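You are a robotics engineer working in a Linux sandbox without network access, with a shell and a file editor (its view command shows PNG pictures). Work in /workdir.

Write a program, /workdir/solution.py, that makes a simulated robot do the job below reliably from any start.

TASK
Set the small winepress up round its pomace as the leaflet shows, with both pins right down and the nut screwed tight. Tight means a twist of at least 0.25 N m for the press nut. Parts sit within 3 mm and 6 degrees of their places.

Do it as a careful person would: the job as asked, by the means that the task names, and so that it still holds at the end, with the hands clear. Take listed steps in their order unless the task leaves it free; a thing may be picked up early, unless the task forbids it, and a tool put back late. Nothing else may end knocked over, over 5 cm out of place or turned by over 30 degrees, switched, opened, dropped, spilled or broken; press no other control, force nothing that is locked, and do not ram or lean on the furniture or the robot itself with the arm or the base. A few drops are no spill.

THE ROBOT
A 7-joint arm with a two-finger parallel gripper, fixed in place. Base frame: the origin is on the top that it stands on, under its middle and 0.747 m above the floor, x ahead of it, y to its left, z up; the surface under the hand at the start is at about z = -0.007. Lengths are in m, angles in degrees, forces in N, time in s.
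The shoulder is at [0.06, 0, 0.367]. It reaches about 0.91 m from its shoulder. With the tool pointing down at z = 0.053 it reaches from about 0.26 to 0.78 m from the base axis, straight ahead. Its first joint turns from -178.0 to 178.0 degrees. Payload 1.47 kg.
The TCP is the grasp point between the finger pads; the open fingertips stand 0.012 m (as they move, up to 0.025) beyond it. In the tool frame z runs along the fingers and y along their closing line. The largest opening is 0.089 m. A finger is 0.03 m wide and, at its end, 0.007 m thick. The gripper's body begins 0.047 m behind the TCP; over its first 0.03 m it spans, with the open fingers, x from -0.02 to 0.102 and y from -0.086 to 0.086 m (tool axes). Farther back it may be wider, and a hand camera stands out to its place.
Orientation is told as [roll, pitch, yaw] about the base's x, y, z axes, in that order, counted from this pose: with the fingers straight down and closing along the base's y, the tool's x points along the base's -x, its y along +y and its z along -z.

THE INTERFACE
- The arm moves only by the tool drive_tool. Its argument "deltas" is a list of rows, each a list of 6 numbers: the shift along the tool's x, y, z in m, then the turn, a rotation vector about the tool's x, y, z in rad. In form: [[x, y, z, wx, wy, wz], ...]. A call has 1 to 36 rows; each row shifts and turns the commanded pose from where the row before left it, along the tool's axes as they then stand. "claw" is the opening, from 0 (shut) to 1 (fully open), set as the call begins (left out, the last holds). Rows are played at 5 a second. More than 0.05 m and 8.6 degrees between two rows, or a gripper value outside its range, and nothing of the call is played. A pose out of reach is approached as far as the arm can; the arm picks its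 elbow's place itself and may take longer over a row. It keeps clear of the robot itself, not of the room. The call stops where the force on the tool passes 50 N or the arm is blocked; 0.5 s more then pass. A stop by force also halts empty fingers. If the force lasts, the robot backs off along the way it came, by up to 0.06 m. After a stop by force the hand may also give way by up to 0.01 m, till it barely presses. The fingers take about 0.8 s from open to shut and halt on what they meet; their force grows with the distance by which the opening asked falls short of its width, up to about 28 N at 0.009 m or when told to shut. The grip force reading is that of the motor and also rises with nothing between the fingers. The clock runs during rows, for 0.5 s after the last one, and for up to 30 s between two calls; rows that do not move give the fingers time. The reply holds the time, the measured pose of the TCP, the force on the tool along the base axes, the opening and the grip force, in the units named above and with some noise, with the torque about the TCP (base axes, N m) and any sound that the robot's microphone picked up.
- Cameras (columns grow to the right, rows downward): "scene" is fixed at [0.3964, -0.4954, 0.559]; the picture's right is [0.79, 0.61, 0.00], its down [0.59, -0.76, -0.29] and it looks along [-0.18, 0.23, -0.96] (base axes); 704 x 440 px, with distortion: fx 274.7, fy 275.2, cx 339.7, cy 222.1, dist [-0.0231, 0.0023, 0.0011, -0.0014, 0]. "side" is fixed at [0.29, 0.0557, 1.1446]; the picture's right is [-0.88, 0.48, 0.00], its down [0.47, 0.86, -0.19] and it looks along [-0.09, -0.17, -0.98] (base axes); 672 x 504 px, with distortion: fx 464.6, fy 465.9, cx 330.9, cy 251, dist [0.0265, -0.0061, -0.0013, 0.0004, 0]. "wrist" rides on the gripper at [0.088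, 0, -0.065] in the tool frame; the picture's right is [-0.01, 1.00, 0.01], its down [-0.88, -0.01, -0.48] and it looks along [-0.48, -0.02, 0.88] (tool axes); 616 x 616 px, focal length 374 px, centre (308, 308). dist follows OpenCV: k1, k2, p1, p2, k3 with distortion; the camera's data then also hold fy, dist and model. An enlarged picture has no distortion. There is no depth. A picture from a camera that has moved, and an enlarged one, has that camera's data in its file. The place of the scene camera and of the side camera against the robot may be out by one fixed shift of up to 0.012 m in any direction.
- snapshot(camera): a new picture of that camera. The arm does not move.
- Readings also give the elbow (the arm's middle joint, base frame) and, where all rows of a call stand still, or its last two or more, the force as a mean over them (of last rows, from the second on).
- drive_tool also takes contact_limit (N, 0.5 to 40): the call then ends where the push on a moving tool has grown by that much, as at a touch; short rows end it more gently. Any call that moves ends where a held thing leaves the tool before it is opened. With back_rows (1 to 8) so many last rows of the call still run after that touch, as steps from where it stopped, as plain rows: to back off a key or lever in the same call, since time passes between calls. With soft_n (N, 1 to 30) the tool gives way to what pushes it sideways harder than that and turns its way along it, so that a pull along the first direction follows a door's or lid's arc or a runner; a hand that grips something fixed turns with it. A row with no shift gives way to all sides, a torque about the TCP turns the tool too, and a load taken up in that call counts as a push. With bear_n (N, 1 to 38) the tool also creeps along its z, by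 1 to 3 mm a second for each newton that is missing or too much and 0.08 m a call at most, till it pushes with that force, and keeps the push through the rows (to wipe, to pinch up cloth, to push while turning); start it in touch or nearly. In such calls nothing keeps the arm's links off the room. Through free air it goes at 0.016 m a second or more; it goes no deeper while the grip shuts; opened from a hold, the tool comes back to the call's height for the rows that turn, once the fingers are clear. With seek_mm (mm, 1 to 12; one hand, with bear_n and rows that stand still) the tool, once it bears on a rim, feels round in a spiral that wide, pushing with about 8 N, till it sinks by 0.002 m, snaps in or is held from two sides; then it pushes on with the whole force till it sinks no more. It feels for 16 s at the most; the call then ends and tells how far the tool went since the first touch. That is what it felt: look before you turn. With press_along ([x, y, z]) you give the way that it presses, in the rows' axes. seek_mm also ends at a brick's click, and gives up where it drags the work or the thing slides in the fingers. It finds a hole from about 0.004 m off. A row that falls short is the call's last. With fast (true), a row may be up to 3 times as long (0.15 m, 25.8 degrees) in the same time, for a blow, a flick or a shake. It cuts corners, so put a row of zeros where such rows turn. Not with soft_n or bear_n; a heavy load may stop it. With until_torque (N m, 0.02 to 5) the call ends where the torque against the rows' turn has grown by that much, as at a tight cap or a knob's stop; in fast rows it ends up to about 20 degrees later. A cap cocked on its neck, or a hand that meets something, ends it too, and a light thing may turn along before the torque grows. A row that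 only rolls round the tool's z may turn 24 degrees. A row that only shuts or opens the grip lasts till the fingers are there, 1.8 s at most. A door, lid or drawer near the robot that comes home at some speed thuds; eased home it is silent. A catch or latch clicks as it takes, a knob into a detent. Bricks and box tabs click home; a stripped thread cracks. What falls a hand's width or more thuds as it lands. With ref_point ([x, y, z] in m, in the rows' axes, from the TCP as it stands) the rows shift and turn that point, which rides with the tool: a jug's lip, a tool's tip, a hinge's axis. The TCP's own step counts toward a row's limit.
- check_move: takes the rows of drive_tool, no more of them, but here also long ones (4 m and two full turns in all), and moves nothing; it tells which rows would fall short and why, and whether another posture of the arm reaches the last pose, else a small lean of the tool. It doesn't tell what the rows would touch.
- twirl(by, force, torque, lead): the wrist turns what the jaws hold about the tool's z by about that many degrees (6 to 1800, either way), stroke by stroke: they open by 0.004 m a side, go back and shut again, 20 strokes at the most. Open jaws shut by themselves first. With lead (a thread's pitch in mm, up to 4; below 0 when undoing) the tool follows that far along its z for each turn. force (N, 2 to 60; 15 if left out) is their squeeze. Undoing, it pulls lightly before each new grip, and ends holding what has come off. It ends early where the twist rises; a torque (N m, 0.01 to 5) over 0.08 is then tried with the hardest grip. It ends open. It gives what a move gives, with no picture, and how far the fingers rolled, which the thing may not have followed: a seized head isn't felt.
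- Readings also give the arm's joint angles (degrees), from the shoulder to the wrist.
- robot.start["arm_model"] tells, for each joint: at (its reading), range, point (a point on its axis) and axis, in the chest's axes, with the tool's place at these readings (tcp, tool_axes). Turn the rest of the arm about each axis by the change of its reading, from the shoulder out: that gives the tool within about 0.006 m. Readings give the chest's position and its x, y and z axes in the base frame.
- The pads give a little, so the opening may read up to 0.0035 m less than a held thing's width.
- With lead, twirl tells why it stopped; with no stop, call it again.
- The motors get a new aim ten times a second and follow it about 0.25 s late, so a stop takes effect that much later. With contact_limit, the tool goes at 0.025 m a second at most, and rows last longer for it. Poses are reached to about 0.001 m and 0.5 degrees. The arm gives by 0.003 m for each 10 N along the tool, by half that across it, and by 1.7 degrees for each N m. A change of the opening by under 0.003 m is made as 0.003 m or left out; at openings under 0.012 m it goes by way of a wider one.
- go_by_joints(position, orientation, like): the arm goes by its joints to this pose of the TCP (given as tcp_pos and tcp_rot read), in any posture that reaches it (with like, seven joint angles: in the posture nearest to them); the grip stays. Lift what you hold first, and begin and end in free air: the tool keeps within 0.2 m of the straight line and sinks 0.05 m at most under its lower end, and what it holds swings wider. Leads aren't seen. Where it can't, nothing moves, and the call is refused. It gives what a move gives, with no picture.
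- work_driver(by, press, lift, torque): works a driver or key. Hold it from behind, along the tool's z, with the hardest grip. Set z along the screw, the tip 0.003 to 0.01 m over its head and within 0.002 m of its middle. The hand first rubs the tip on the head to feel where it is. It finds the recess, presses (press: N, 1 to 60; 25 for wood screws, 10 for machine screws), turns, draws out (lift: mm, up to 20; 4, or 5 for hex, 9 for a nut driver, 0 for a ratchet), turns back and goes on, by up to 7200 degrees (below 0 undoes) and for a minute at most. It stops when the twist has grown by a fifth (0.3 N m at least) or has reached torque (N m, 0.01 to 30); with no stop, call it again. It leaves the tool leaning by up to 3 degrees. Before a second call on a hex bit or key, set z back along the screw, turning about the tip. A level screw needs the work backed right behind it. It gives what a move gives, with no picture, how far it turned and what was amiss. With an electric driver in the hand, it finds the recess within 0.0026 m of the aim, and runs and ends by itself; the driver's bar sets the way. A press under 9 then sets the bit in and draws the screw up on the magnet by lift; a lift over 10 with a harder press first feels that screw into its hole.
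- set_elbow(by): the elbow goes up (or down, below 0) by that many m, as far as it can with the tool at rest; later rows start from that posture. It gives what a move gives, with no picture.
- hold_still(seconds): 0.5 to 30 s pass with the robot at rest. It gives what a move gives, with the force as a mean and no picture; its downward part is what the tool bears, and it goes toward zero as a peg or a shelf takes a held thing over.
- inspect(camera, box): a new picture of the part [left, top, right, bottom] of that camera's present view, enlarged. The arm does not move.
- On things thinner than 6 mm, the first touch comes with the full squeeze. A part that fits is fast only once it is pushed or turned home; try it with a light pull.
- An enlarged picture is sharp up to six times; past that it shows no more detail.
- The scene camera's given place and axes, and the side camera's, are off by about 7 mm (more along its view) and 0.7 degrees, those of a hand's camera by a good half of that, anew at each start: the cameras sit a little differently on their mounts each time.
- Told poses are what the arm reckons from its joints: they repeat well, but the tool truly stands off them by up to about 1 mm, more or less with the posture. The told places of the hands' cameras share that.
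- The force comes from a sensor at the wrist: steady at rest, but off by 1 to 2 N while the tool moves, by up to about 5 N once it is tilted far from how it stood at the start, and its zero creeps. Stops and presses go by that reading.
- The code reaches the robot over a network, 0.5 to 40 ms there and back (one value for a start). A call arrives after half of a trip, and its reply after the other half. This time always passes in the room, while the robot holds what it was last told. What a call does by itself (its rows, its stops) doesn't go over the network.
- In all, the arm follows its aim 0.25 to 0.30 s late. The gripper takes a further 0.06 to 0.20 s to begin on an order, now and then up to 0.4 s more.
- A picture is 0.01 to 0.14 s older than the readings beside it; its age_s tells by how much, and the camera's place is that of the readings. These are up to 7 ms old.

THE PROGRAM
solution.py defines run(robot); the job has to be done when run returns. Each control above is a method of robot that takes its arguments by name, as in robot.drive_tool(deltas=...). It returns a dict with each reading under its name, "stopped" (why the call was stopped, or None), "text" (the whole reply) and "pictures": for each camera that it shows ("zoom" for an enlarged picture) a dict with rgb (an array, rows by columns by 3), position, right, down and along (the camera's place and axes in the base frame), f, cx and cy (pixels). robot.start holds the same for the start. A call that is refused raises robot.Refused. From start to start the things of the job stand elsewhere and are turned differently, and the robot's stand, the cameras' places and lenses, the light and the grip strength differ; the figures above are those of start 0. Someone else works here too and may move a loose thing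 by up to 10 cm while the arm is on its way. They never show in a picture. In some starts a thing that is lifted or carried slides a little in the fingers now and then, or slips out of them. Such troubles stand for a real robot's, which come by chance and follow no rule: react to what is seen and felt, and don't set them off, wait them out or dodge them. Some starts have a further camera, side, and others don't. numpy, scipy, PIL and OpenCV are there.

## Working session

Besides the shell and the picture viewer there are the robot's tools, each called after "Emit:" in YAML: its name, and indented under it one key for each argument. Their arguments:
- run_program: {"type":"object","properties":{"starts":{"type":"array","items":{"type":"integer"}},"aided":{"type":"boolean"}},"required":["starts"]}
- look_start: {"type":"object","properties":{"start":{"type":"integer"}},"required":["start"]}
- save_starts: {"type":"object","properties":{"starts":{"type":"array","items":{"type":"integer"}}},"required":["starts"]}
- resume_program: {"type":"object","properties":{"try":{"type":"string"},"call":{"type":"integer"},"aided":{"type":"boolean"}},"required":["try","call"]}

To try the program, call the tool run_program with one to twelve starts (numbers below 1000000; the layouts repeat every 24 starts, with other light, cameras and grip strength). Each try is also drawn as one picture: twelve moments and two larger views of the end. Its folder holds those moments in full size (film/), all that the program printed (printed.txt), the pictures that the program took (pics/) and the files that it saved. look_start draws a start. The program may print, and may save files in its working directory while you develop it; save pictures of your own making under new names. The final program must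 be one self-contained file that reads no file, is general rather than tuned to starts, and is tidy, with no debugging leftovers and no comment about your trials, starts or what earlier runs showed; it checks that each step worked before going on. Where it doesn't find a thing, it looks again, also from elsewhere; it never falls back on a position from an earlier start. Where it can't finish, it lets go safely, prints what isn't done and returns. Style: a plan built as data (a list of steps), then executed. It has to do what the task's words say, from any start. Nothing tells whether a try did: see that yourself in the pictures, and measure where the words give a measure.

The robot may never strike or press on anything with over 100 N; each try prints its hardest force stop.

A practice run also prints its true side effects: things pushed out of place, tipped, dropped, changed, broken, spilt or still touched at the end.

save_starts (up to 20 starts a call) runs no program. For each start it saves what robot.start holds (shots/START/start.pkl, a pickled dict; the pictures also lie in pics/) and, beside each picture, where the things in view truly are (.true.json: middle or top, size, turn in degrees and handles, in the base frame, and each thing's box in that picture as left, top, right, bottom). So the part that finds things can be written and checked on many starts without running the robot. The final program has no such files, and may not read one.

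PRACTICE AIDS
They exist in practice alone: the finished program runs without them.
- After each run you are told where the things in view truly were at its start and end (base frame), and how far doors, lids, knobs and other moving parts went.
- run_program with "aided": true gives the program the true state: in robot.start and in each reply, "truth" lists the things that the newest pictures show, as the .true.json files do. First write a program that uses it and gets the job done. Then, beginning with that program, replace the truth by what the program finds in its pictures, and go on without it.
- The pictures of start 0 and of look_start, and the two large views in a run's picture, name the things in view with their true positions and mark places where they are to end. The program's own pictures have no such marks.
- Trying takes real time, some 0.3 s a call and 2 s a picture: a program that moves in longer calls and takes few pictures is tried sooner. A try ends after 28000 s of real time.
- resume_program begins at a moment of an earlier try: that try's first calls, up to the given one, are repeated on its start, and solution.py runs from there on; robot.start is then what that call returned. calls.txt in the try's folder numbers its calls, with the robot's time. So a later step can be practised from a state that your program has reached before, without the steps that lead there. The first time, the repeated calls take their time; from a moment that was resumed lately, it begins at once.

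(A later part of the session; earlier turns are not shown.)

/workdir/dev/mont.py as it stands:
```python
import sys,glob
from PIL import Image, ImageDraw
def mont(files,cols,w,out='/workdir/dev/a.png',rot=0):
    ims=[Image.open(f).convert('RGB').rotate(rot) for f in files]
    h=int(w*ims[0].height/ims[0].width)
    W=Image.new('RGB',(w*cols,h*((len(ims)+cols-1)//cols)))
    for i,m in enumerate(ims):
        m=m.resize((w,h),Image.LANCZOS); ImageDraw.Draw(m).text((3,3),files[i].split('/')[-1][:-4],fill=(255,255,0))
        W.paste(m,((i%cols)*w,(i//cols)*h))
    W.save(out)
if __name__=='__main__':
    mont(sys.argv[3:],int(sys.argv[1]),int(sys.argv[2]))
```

```bash
cd /workdir; sed -n '/^fetch/,$p' runs/014_start0/log.txt | cut -c1-260 | grep -v '^  File\|^    '; for s in 14 21; do sed -n '/^fetch/,/^Trace/p' runs/014_start$s/log.txt | cut -c1-260; done; python3 dev/mont.py 3 660 runs/014_start14/m*.jpg runs/014_start21/m*.jpg $(ls runs/014_start0/m*.jpg | sed -n 4p)
```

```text
fetch ['first cage half'] (next call 28)
  choose cost 2.7 w12 pick[  1.1 303.0 107.2  82.2  26.0  -0.0] put[-49.1 418.1 151.2 -64.1  26.0   0.0] cpu 0.4
  choose cost 2.7 w12 pick[-63.1 594.8 107.1 -36.7  26.0  -0.0] put[-49.1 418.1 151.2 -64.1  26.0   0.0] cpu 0.3
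take ['cage half', ''] (next call 28)
  route [0, 0, 10, 0, 0] z[167] cpu 0.1
  #29 52.6 dr12 {'claw': 0.34} T[-300.0  -33.5  173.4 -163.6  -24.1   -7.2] F[-0.2, -0.1, 0.2] Mz0.02 o29.7 g0 J[-21, -7, 36, 155, -29, 45, -46] 
  pic30 cage half ok=True like=0.65 d=[-0.9  0.1 -0.3 -0.0  0.1  0.1] at[-312.0   29.9   -0.3 -163.4   -0.1   -0.1] err[ 0.3 -0.8 -0.6] yaw0.4 tilt 0.1/0
  #31 53.4 dr1  T[-299.6  -33.7  154.0 -163.6  -24.1   -7.2] F[-0.4, 0.1, 0.0] Mz0.03 o29.7 g0 J[-23, -3, 37, 154, -35, 43, -40] 
  #32 55.5 dr1 {'contact_limit': 5} T[-299.5  -34.8  113.4 -163.6  -24.1   -7.2] F[-0.3, -0.4, -0.6] Mz0.02 o29.7 g0 J[-27, 9, 38, 153, -50, 41, -27] 
  #33 56.7 dr1 {'claw': 0.0} T[-298.9  -34.0  113.1 -163.5  -24.1   -6.9] F[-0.9, -0.3, 0.3] Mz0.04 o12.8 g28 J[-27, 9, 38, 153, -50, 41, -28] 
  #34 58.0 dr4  H[-312.6   30.5   24.9 -163.3   -0.0   -0.2] F[-0.3, -0.1, -2.6] Mz0.02 o12.8 g28 J[-27, 2, 40, 154, -40, 42, -36] 
  pic35 cage half (held) ok=True like=0.56 d=[-0.1 -0.3  0.3 -0.3  0.0  0.1] at[-312.4   30.8   25.0 -163.3    0.1   -0.5] err[ 0.8 -0.7 -0.5] yaw0.5 tilt 0.5/1
  route [10, 0, 24, 8, 0] z[500, 500, 196] cpu 1.0
  #37 66.8 dr36  H[  0.3  21.9 392.7  -0.2   0.1  -0.3] F[-0.2, 0.4, -2.6] Mz-0.03 o12.8 g28 J[-59, 4, -2, 85, 22, 106, 56] 
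  #38 69.3 dr10  H[ 0.1 19.9 88.9 -0.0 -0.0  0.2] F[0.0, 0.2, -2.4] Mz-0.01 o12.8 g28 J[-60, 15, 3, 122, 24, 61, 41] 
  pic39 cage half (held) ok=True like=0.57 d=[ 0.4  0.0 -0.5 -0.2 -0.1 -0.2] at[ 0.8 19.7 89.3  0.2  0.1  0.3] err[-0.1 -0.0 -0.1] yaw0.0 tilt 0.3/0
  pic39 press base ok=True like=0.73 d=[-0.1  0.1  0.0  0.0  0.0  0.0] at[ 0.0  0.0  0.0  0.0  0.0 -0.0] err[ 0.9 -0.1 19.8] yaw-0.2 tilt 0.0/0
  #40 70.1 dr1  H[ 0.6 21.5 88.7  0.2  0.1  0.3] F[-0.4, 0.0, -2.1] Mz-0.03 o12.8 g28 J[-60, 15, 3, 121, 24, 61, 41] 
  #41 72.8 dr2 {'contact_limit': 5} H[ 0.3 20.7 45.2  0.2  0.1  0.3] F[-0.2, 0.1, -2.5] Mz-0.02 o12.8 g28 J[-60, 20, 3, 122, 25, 55, 38] stopped in row 2: the force on the tool changed by as much as was asked; the commanded pose now lies on the row's line, as 
  pic42 cage half (held) ok=True like=0.57 d=[-0.4  0.1 -0.1 -0.2 -0.0  0.3] at[-0.2 20.0 45.8  0.1  0.1  0.6] err[-0.1  0.6 -0.8] yaw-0.2 tilt 0.6/1
  pic42 press base ok=True like=0.79 d=[ 0.1 -0.1 -0.0  0.0 -0.0  0.0] at[ 0.0  0.0  0.0 -0.0  0.0 -0.0] err[ 0.7 -0.1 19.8] yaw-0.2 tilt 0.0/0
  #43 73.6 dr1  H[-0.0 22.0 46.5 -0.4 -0.3 -0.2] F[-0.4, 0.1, -2.8] Mz-0.03 o12.8 g28 J[-60, 20, 3, 123, 26, 54, 38] 
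  #44 75.0 dr1 {'contact_limit': 6} H[ 0.3  0.5 46.8 -0.4 -0.3 -0.2] F[-0.1, 0.1, -2.4] Mz-0.01 o12.8 g28 J[-61, 17, 2, 127, 26, 53, 36] 
  pic45 cage half (held) ok=True like=0.57 d=[ 0.0 -0.2  0.0  0.0 -0.0 -0.3] at[ 0.5  0.9 46.7 -0.1 -0.3 -0.3] err[ 0.1  0.1 -0.4] yaw0.7 tilt 0.4/0
  pic45 press base ok=True like=0.69 d=[ 0.1  0.3 -0.0  0.0  0.0  0.0] at[ 0.0  0.0  0.0  0.0  0.0 -0.0] err[ 0.9 -0.3 19.8] yaw-0.2 tilt 0.0/0
  #46 75.8 dr1  H[ 0.2  0.8 45.2 -0.0 -0.2 -0.2] F[-0.3, 0.2, -2.0] Mz-0.01 o12.8 g28 J[-61, 17, 2, 127, 26, 53, 36] 
let_go ['press base'] (next call 47)
  #47 76.7 dr1 {'claw': 0.22} H[ 0.2  0.9 45.2 -0.0 -0.2 -0.2] F[-0.5, 0.3, -0.3] Mz-0.03 o20.0 g0 J[-61, 17, 2, 127, 26, 53, 36] 
  #48 78.1 dr4  T[  5.7  63.9 218.5  -0.1  24.6  -1.2] F[-0.2, 0.0, -0.5] Mz-0.02 o20.0 g0 J[-60, 10, 1, 125, 24, 62, 40] 
verify ['cage half', ''] (next call 49)
  pic49 press base ok=True like=0.86 d=[ 0.1 -0.2  0.0  0.0  0.0  0.0] at[ 0.0  0.0  0.0  0.0  0.0 -0.0] err[ 0.7 -0.3 19.8] yaw-0.1 tilt 0.0/0
  pic49 cage half ok=True like=0.63 d=[-0.7 -0.1 -0.5 -0.1  0.5 -0.3] at[-0.4  0.8 44.7 -0.3  0.3 -0.1] err[ 0.4  0.2 -0.4] yaw0.6 tilt 0.3/0
fetch ['second cage half'] (next call 50)
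  choose cost 2.7 w12 pick[-62.3 582.8 105.9 142.4  35.0   0.0] put[-60.2 307.4 150.0 -52.9  35.0   0.0] cpu 0.2
take ['cage half', ''] (next call 50)
  route [4, 0, 24, 5, 0] z[360, 360, 166] cpu 0.4
  #51 86.5 dr36 {'claw': 0.34} T[ 191.6  139.9  173.0 -167.1  -32.2   -7.7] F[-0.3, -0.1, 0.0] Mz0.02 o29.9 g0 J[-64, 25, 5, 118, -74, 24, -74] 
  #52 87.2 dr1 {'claw': 0.34} T[ 190.9  141.3  173.1 -167.1  -32.2   -7.7] F[-0.3, 0.0, -0.2] Mz0.03 o29.9 g0 J[-64, 26, 5, 118, -74, 25, -74] 
  pic53 cage half ok=True like=0.74 d=[ 0.4 -0.2 -0.2  0.0 -0.0 -0.1] at[214.9  79.7  -0.3  13.2  -0.1   0.0] err[-0.4 -0.7 -0.5] yaw0.1 tilt 0.1/0
  #54 88.0 dr1  T[ 191.9  141.1  153.2 -167.1  -32.2   -7.5] F[-0.8, -0.6, -0.3] Mz0.08 o29.9 g0 J[-63, 28, 3, 117, -77, 24, -71] 
  #55 90.2 dr1 {'contact_limit': 5} T[ 191.8  140.2  113.0 -167.1  -32.1   -7.5] F[-0.3, 0.0, -0.1] Mz0.03 o29.9 g0 J[-61, 34, 1, 115, -84, 22, -63] 
  #56 91.3 dr1 {'claw': 0.0} T[ 191.6  140.7  113.2 -167.3  -32.0   -7.6] F[0.1, -0.2, -0.1] Mz0.04 o13.6 g27 J[-63, 34, 3, 115, -84, 23, -63] 
  #57 92.6 dr4  H[214.7  78.1  24.5  13.2   0.0   0.2] F[-0.4, -0.3, -2.3] Mz0.03 o13.6 g28 J[-64, 30, 4, 116, -80, 24, -68] 
  pic58 cage half (held) ok=True like=0.56 d=[-0.7  0.0 -0.5  1.7  0.0  1.9] at[212.2  77.1  25.7  10.6  -0.0   0.5] err[-0.6 -0.7  0.2] yaw-0.5 tilt 0.5/1
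  route [0, 10, 24, 0, 8] z[500, 500, 194] cpu 1.7
  #60 102.1 dr36  H[ -0.7 -21.6 394.5 179.9   0.1  -0.2] F[-0.1, -0.1, -2.5] Mz-0.01 o13.6 g28 J[-72, -12, -7, 103, 19, 118, 38] 
  #61 104.6 dr10  H[ -1.4 -22.3  89.1 179.9   0.1  -0.1] F[-0.3, 0.3, -2.5] Mz-0.03 o13.6 g28 J[-72, 2, -5, 140, 20, 70, 22] 
  pic62 cage half (held) ok=True like=0.60 d=[ 0.1  0.1  0.1  0.0  0.0 -0.2] at[  -1.6  -22.2   89.1 -179.9    0.1   -0.3] err[ 0.9  0.7 -0.3] yaw-0.0 tilt 0.3/0
  pic62 press base ok=True like=0.80 d=[-0.2 -0.1  0.0 -0.0  0.0 -0.0] at[ 0.0  0.0  0.0  0.0  0.0 -0.0] err[ 0.7 -0.1 19.8] yaw-0.1 tilt 0.0/0
  #63 105.4 dr1  H[  -1.2  -22.0   89.3 -179.9    0.1   -0.3] F[-0.3, 0.3, -2.5] Mz-0.03 o13.6 g28 J[-72, 2, -5, 140, 20, 70, 22] 
  #64 108.1 dr2 {'contact_limit': 5} H[  -0.1  -22.8   45.0 -179.9   -0.3    0.0] F[-0.1, 0.0, -2.4] Mz-0.02 o13.6 g28 J[-71, 8, -5, 141, 22, 63, 20] stopped in row 2: the force on the tool changed by as much as was asked; the commanded pose now lies on the ro
  pic65 cage half (held) ok=True like=0.61 d=[-0.0  0.0 -0.1 -0.0 -0.2 -0.2] at[  -0.7  -22.7   45.1 -179.7   -0.0   -0.0] err[ 1.4  0.3 -0.2] yaw0.2 tilt 0.1/0
  pic65 press base ok=True like=0.72 d=[ 0.0 -0.1  0.0 -0.0 -0.0  0.0] at[ 0.0  0.0  0.0  0.0  0.0 -0.0] err[ 0.6 -0.0 19.8] yaw-0.1 tilt 0.0/0
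  #66 108.9 dr1  H[  0.0 -21.1  46.2 179.8   0.4  -0.2] F[0.0, 0.2, -2.5] Mz0.0 o13.6 g28 J[-71, 9, -5, 140, 22, 63, 20] 
  #67 110.3 dr1 {'contact_limit': 6} H[ -0.4   0.6  46.3 179.9   0.4  -0.0] F[-0.3, 0.7, -2.9] Mz-0.01 o13.6 g28 J[-70, 11, -4, 138, 23, 63, 21] 
  pic68 cage half (held) ok=True like=0.61 d=[ 0.3 -0.0  0.3  0.1  0.1  0.1] at[  0.1   0.5  45.9 179.8   0.2   0.0] err[ 1.3  0.5 -0.3] yaw-0.4 tilt 0.2/0
  pic68 press base ok=True like=0.79 d=[ 0.2  0.1 -0.0  0.0 -0.0  0.0] at[ 0.0  0.0  0.0  0.0  0.0 -0.0] err[ 0.6 -0.2 19.8] yaw-0.1 tilt 0.0/0
  #69 111.1 dr1  H[  0.4   0.9  45.1 179.7   0.2  -0.2] F[-0.3, 0.4, -1.5] Mz-0.03 o13.6 g28 J[-70, 11, -4, 138, 24, 63, 21] 
let_go ['press base'] (next call 70)
  #70 112.0 dr1 {'claw': 0.22} H[  0.5   0.9  45.1 179.7   0.2  -0.2] F[0.0, 0.3, -0.3] Mz-0.01 o20.0 g0 J[-70, 11, -4, 138, 24, 63, 21] 
  #71 113.4 dr4  T[  9.6 -64.1 218.5   1.2  32.8   1.5] F[-0.1, 0.1, -0.2] Mz-0.01 o20.0 g0 J[-70, 2, -5, 136, 21, 72, 25] 
verify ['cage half', ''] (next call 72)
  pic72 press base ok=True like=0.82 d=[-0.1 -0.3 -0.0  0.0 -0.0 -0.0] at[ 0.0  0.0  0.0 -0.0  0.0 -0.0] err[ 0.4 -0.0 19.8] yaw-0.1 tilt 0.0/0
  pic72 cage half ok=True like=0.70 d=[ 0.4  0.1 -0.7  0.1  0.0  0.0] at[  0.1   0.8  44.5 179.7   0.1  -0.1] err[ 1.4  0.5 -0.8] yaw0.6 tilt 0.1/0
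fetch ['first pin'] (next call 73)
  choose cost 0.3 w16 pick[-75.6 722.0 122.3 -64.2  -8.0  -0.0] put[-63.6 407.5 164.8 -49.6  -8.0   0.0] cpu 0.5
  choose cost 0.2 w16 pick[ -77.5  672.4  121.8 -137.3   -0.0    0.0] put[-63.8 409.0 164.2 -49.3  -0.0   0.0] cpu 0.6
take ['pin', ''] (next call 73)
  route [0, 1, 14, 2, 0] z[240, 240, 182] cpu 0.1
  #74 119.4 dr21 {'claw': 0.38} T[ 371.5   80.4  187.3 -101.9    0.2   -0.0] F[-0.4, 0.4, 0.0] Mz0.01 o34.1 g0 J[-66, 51, -19, 67, 17, 64, 129] 
  pic75 pin block ok=True like=0.83 d=[ 0.2  0.3  0.1 -0.0 -0.0  0.1] at[ 382.5  108.3    0.1 -116.6   -0.0    0.0] err[ 0.4 -0.5 -0.1] yaw0.3 tilt 0.0/0
  pic75 pin ok=True like=0.85 d=[-0.8 -0.5 -0.1  0.6  1.0 -0.0] at[ 371.0   86.8    5.0 -101.6   -0.7   -0.9] err[ 1.6 -0.3 -0.7] yaw-74.7 tilt 1.2/1
  #76 120.3 dr1  T[ 368.6   79.3  167.6 -101.9   -0.8   -0.7] F[-0.3, -0.2, -0.6] Mz0.0 o34.1 g0 J[-65, 51, -19, 72, 18, 59, 129] 
  #77 122.4 dr1 {'contact_limit': 5} T[ 368.7   79.6  127.7 -101.9   -0.8   -0.7] F[-0.2, 0.1, -0.2] Mz0.01 o34.1 g0 J[-67, 54, -16, 72, 17, 55, 129] 
  #78 123.6 dr1 {'claw': 0.0} T[ 368.7   79.6  127.7 -101.9   -0.8   -0.7] F[-0.2, 0.0, 0.0] Mz0.01 o15.2 g28 J[-67, 54, -16, 72, 17, 55, 129] 
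  #79 125.7 dr8  H[ 371.3   85.9   65.5 -101.6   -0.7   -0.9] F[-0.5, -0.1, -1.0] Mz0.01 o15.2 g28 J[-66, 49, -18, 71, 16, 61, 129] 
  pic80 pin (held) ok=True like=0.85 d=[-0.2 -0.3  0.2  0.0 -0.1  0.1] at[ 371.7   86.3   65.3 -101.6   -0.8   -1.0] err[ 0.8 -0.7 -0.4] yaw-74.8 tilt 1.3/1
  route [0, 3, 13, 1, 0] z[300, 300, 288] cpu 0.8
  #82 131.3 dr21  H[ 85.1  -0.2 172.7  -0.3   0.3   0.1] F[-0.4, -0.1, -0.8] Mz0.01 o15.2 g28 J[-52, -9, -11, 133, -2, 56, 52] 
  pic83 pin (held) ok=True like=0.88 d=[ 0.1 -0.1  0.2  0.1 -0.1 -0.0] at[ 85.0   0.0 172.5  -0.3   0.4   0.0] err[ 0.5  0.3 -0.3] yaw-75.5 tilt 0.4/0
  pic83 press base ok=True like=0.81 d=[-0.1  0.2  0.0  0.0  0.0 -0.0] at[ 0.0  0.0  0.0 -0.0  0.0 -0.0] err[ 0.6 -0.0 19.8] yaw-0.1 tilt 0.0/0
  #84 132.1 dr1  H[ 84.6  -0.6 147.4  -0.3   0.4   0.0] F[0.0, 0.0, -0.3] Mz0.01 o15.2 g28 J[-52, -7, -11, 136, -2, 51, 51] 
  pic85 pin (held) ok=True like=0.89 d=[ 0.1  0.2  0.4 -0.1  0.3 -0.0] at[ 85.2  -1.0 147.0  -0.3   0.0   0.1] err[ 1.0  0.7 -0.7] yaw-75.4 tilt 0.1/0
  pic85 press base ok=True like=0.83 d=[-0.1 -0.2  0.0 -0.0  0.0 -0.0] at[ 0.0  0.0  0.0 -0.0  0.0 -0.0] err[ 0.5  0.1 19.8] yaw-0.1 tilt 0.0/0
  #86 132.9 dr1  H[ 85.0   0.5 147.0  -0.3   0.0   0.1] F[-0.3, 0.0, -0.6] Mz0.02 o15.2 g28 J[-52, -7, -11, 135, -2, 51, 51] 
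  #87 134.4 dr3 {'contact_limit': 8} H[ 86.0   0.2 134.6  -0.3  -0.1   0.0] F[0.1, 0.0, 0.4] Mz0.01 o15.2 g27 J[-52, -6, -12, 136, -2, 49, 51] stopped in row 1: the force on the tool changed by as much as was asked; the commanded pose now lies on the row's lin
let_go ['press base'] (next call 88)
  #88 135.3 dr1 {'claw': 0.27} H[ 85.7   0.1 134.4  -0.3   0.0   0.0] F[-0.3, 0.2, -0.2] Mz0.02 o24.4 g0 J[-52, -6, -12, 136, -2, 49, 51] 
  #89 136.6 dr4  T[ 90.7   0.0 318.2  -0.6  -0.1   0.0] F[-0.2, -0.3, 0.0] Mz0.0 o24.4 g0 J[-52, -11, -11, 131, -2, 60, 52] 
verify ['pin', ''] (next call 90)
  pic90 press base ok=True like=0.81 d=[ 0.1  0.2  0.0 -0.0 -0.0  0.0] at[ 0.0  0.0  0.0 -0.0  0.0 -0.0] err[ 0.7 -0.0 19.8] yaw-0.1 tilt 0.0/0
  pic90 pin ok=True like=0.67 d=[-0.6 -0.2 -0.0 -0.0 -0.0 -0.0] at[ 85.1  -0.1 134.4  -0.3   0.0   0.1] err[ 0.8  0.5 -1.3] yaw-75.4 tilt 0.0/0
!! verify: the pin does not sit in its place
Traceback (most recent call last):
<run_path>.Trouble: the pin does not sit in its place

cpu 19.596878967
fetch ['first cage half'] (next call 28)
  choose cost 2.8 w12 pick[-55.8 681.5 104.5 -21.2 -26.0  -0.0] put[-49.3 474.3 148.5 -43.4 -26.0  -0.0] cpu 0.2
  choose cost 2.7 w12 pick[ -2.0 356.8 104.4 -14.4  26.0  -0.0] put[-50.4 483.9 148.5 -42.4  26.0  -0.0] cpu 0.2
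take ['cage half', ''] (next call 28)
  route [0, 0, 12, 0, 0] z[164] cpu 0.1
  #29 54.9 dr14 {'claw': 0.34} T[-354.7   95.2  173.2   76.3    5.8   24.4] F[0.1, -0.2, 0.1] Mz-0.01 o30.0 g0 J[-34, 16, 29, 128, -2, 64, 14] 
  pic30 cage half ok=True like=0.71 d=[ 0.1  0.1 -0.3  0.0  0.0  0.2] at[-293.8   74.4   -0.3   76.6    0.0    0.0] err[-0.5 -0.4 -0.3] yaw-0.2 tilt 0.0/0
  #31 55.7 dr1  T[-355.4   95.8  153.7   76.3    5.8   24.4] F[0.0, -0.1, 0.0] Mz0.0 o30.0 g0 J[-33, 18, 28, 128, -4, 61, 15] 
  #32 57.8 dr1 {'contact_limit': 5} T[-355.6   95.4  113.6   76.3    5.8   24.4] F[0.1, -0.1, 0.1] Mz-0.01 o30.0 g0 J[-31, 24, 26, 129, -7, 55, 17] 
  #33 59.0 dr1 {'claw': 0.0} T[-355.8   95.6  113.7   76.5    6.1   24.4] F[0.6, 0.7, 0.2] Mz0.0 o12.4 g28 J[-31, 24, 26, 129, -6, 55, 17] 
  #34 60.3 dr4  H[-293.4   74.3   24.6   76.6   -0.1    0.1] F[0.1, -0.1, -2.4] Mz-0.01 o12.4 g28 J[-32, 20, 27, 129, -4, 58, 16] 
  pic35 cage half (held) ok=False like=0.53 d=[ 0.1 -0.0 -0.0 -0.6  0.0 -0.1] at[-292.4   74.7   25.1   76.9   -0.7    0.2] err[-0.6  0.4 -1.5] yaw-0.2 tilt 0.2/1
!! take: the cage half is not in the fingers as it was
!! fetch: the cage half is not in the fingers as it was
Traceback (most recent call last):
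fetch ['first cage half'] (next call 28)
  choose cost 2.7 w12 pick[  37.0  460.4  103.6 -103.8   35.0    0.0] put[ 12.0 356.3 147.7  69.6  35.0  -0.0] cpu 0.3
  choose cost 2.7 w12 pick[-30.6 437.4 104.7 -51.1  26.0  -0.0] put[   9.7  351.4  148.8 -108.1   26.0    0.0] cpu 0.3
take ['cage half', ''] (next call 28)
  route [0, 0, 27, 0, 0] z[164] cpu 0.1
  #29 57.0 dr29 {'claw': 0.34} T[-212.8   54.4  172.6   31.5   28.1   17.3] F[-0.1, -0.2, 0.3] Mz0.01 o29.7 g0 J[29, 16, -4, 129, 54, 48, 49] 
  pic30 cage half ok=True like=0.80 d=[ 0.1 -0.1 -0.4 -0.0 -0.1 -0.0] at[-253.4  106.0   -0.5 -148.5    0.1    0.0] err[1.1 0.6 0.0] yaw0.1 tilt 0.2/0
  #31 57.8 dr1  T[-212.0   55.1  152.3   31.5   28.2   17.4] F[0.0, -0.2, 0.4] Mz0.01 o29.7 g0 J[28, 20, -4, 129, 56, 46, 47] 
  #32 60.0 dr1 {'contact_limit': 5} T[-212.0   55.0  112.1   31.5   28.1   17.2] F[0.0, -0.2, 0.3] Mz0.01 o29.7 g0 J[27, 26, -2, 128, 60, 43, 41] 
  #33 61.1 dr1 {'claw': 0.0} T[-212.0   54.8  112.1   31.4   28.1   17.5] F[-0.5, -0.1, 0.5] Mz-0.01 o13.6 g28 J[28, 26, -2, 128, 60, 43, 42] 
  #34 62.5 dr4  H[-253.4  106.1   25.0 -148.5    0.1   -0.1] F[-0.1, -0.2, -2.3] Mz-0.01 o13.6 g28 J[28, 22, -3, 129, 57, 45, 45] 
  pic35 cage half (held) ok=True like=0.67 d=[ 0.0 -0.0 -0.3  1.6 -0.0  1.5] at[-251.5  108.2   25.8 -150.7    0.3   -0.5] err[ 1.0  0.4 -0.0] yaw-0.0 tilt 0.6/1
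  route [10, 0, 19, 0, 8] z[500, 500, 192] cpu 0.8
  #37 71.3 dr36  H[ -0.2  21.8 203.5   0.0  -0.1  -0.2] F[0.0, -0.3, -1.7] Mz-0.02 o12.3 g28 J[25, -3, 3, 126, -29, 79, -44] 
  #38 72.8 dr5  H[-0.9 21.0 88.2  0.0  0.1  0.2] F[0.0, -0.3, -2.2] Mz-0.01 o12.8 g28 J[24, 9, 3, 132, -34, 63, -35] 
  pic39 cage half (held) ok=False like=0.51 d=[-1.0 -0.0  0.5 -1.1 -0.6 -0.9] at[ 2.7 21.7 87.9  1.3 -0.4 -0.2] err[0.2 2.7 2.5] yaw-2.3 tilt 0.2/3
Traceback (most recent call last):
```

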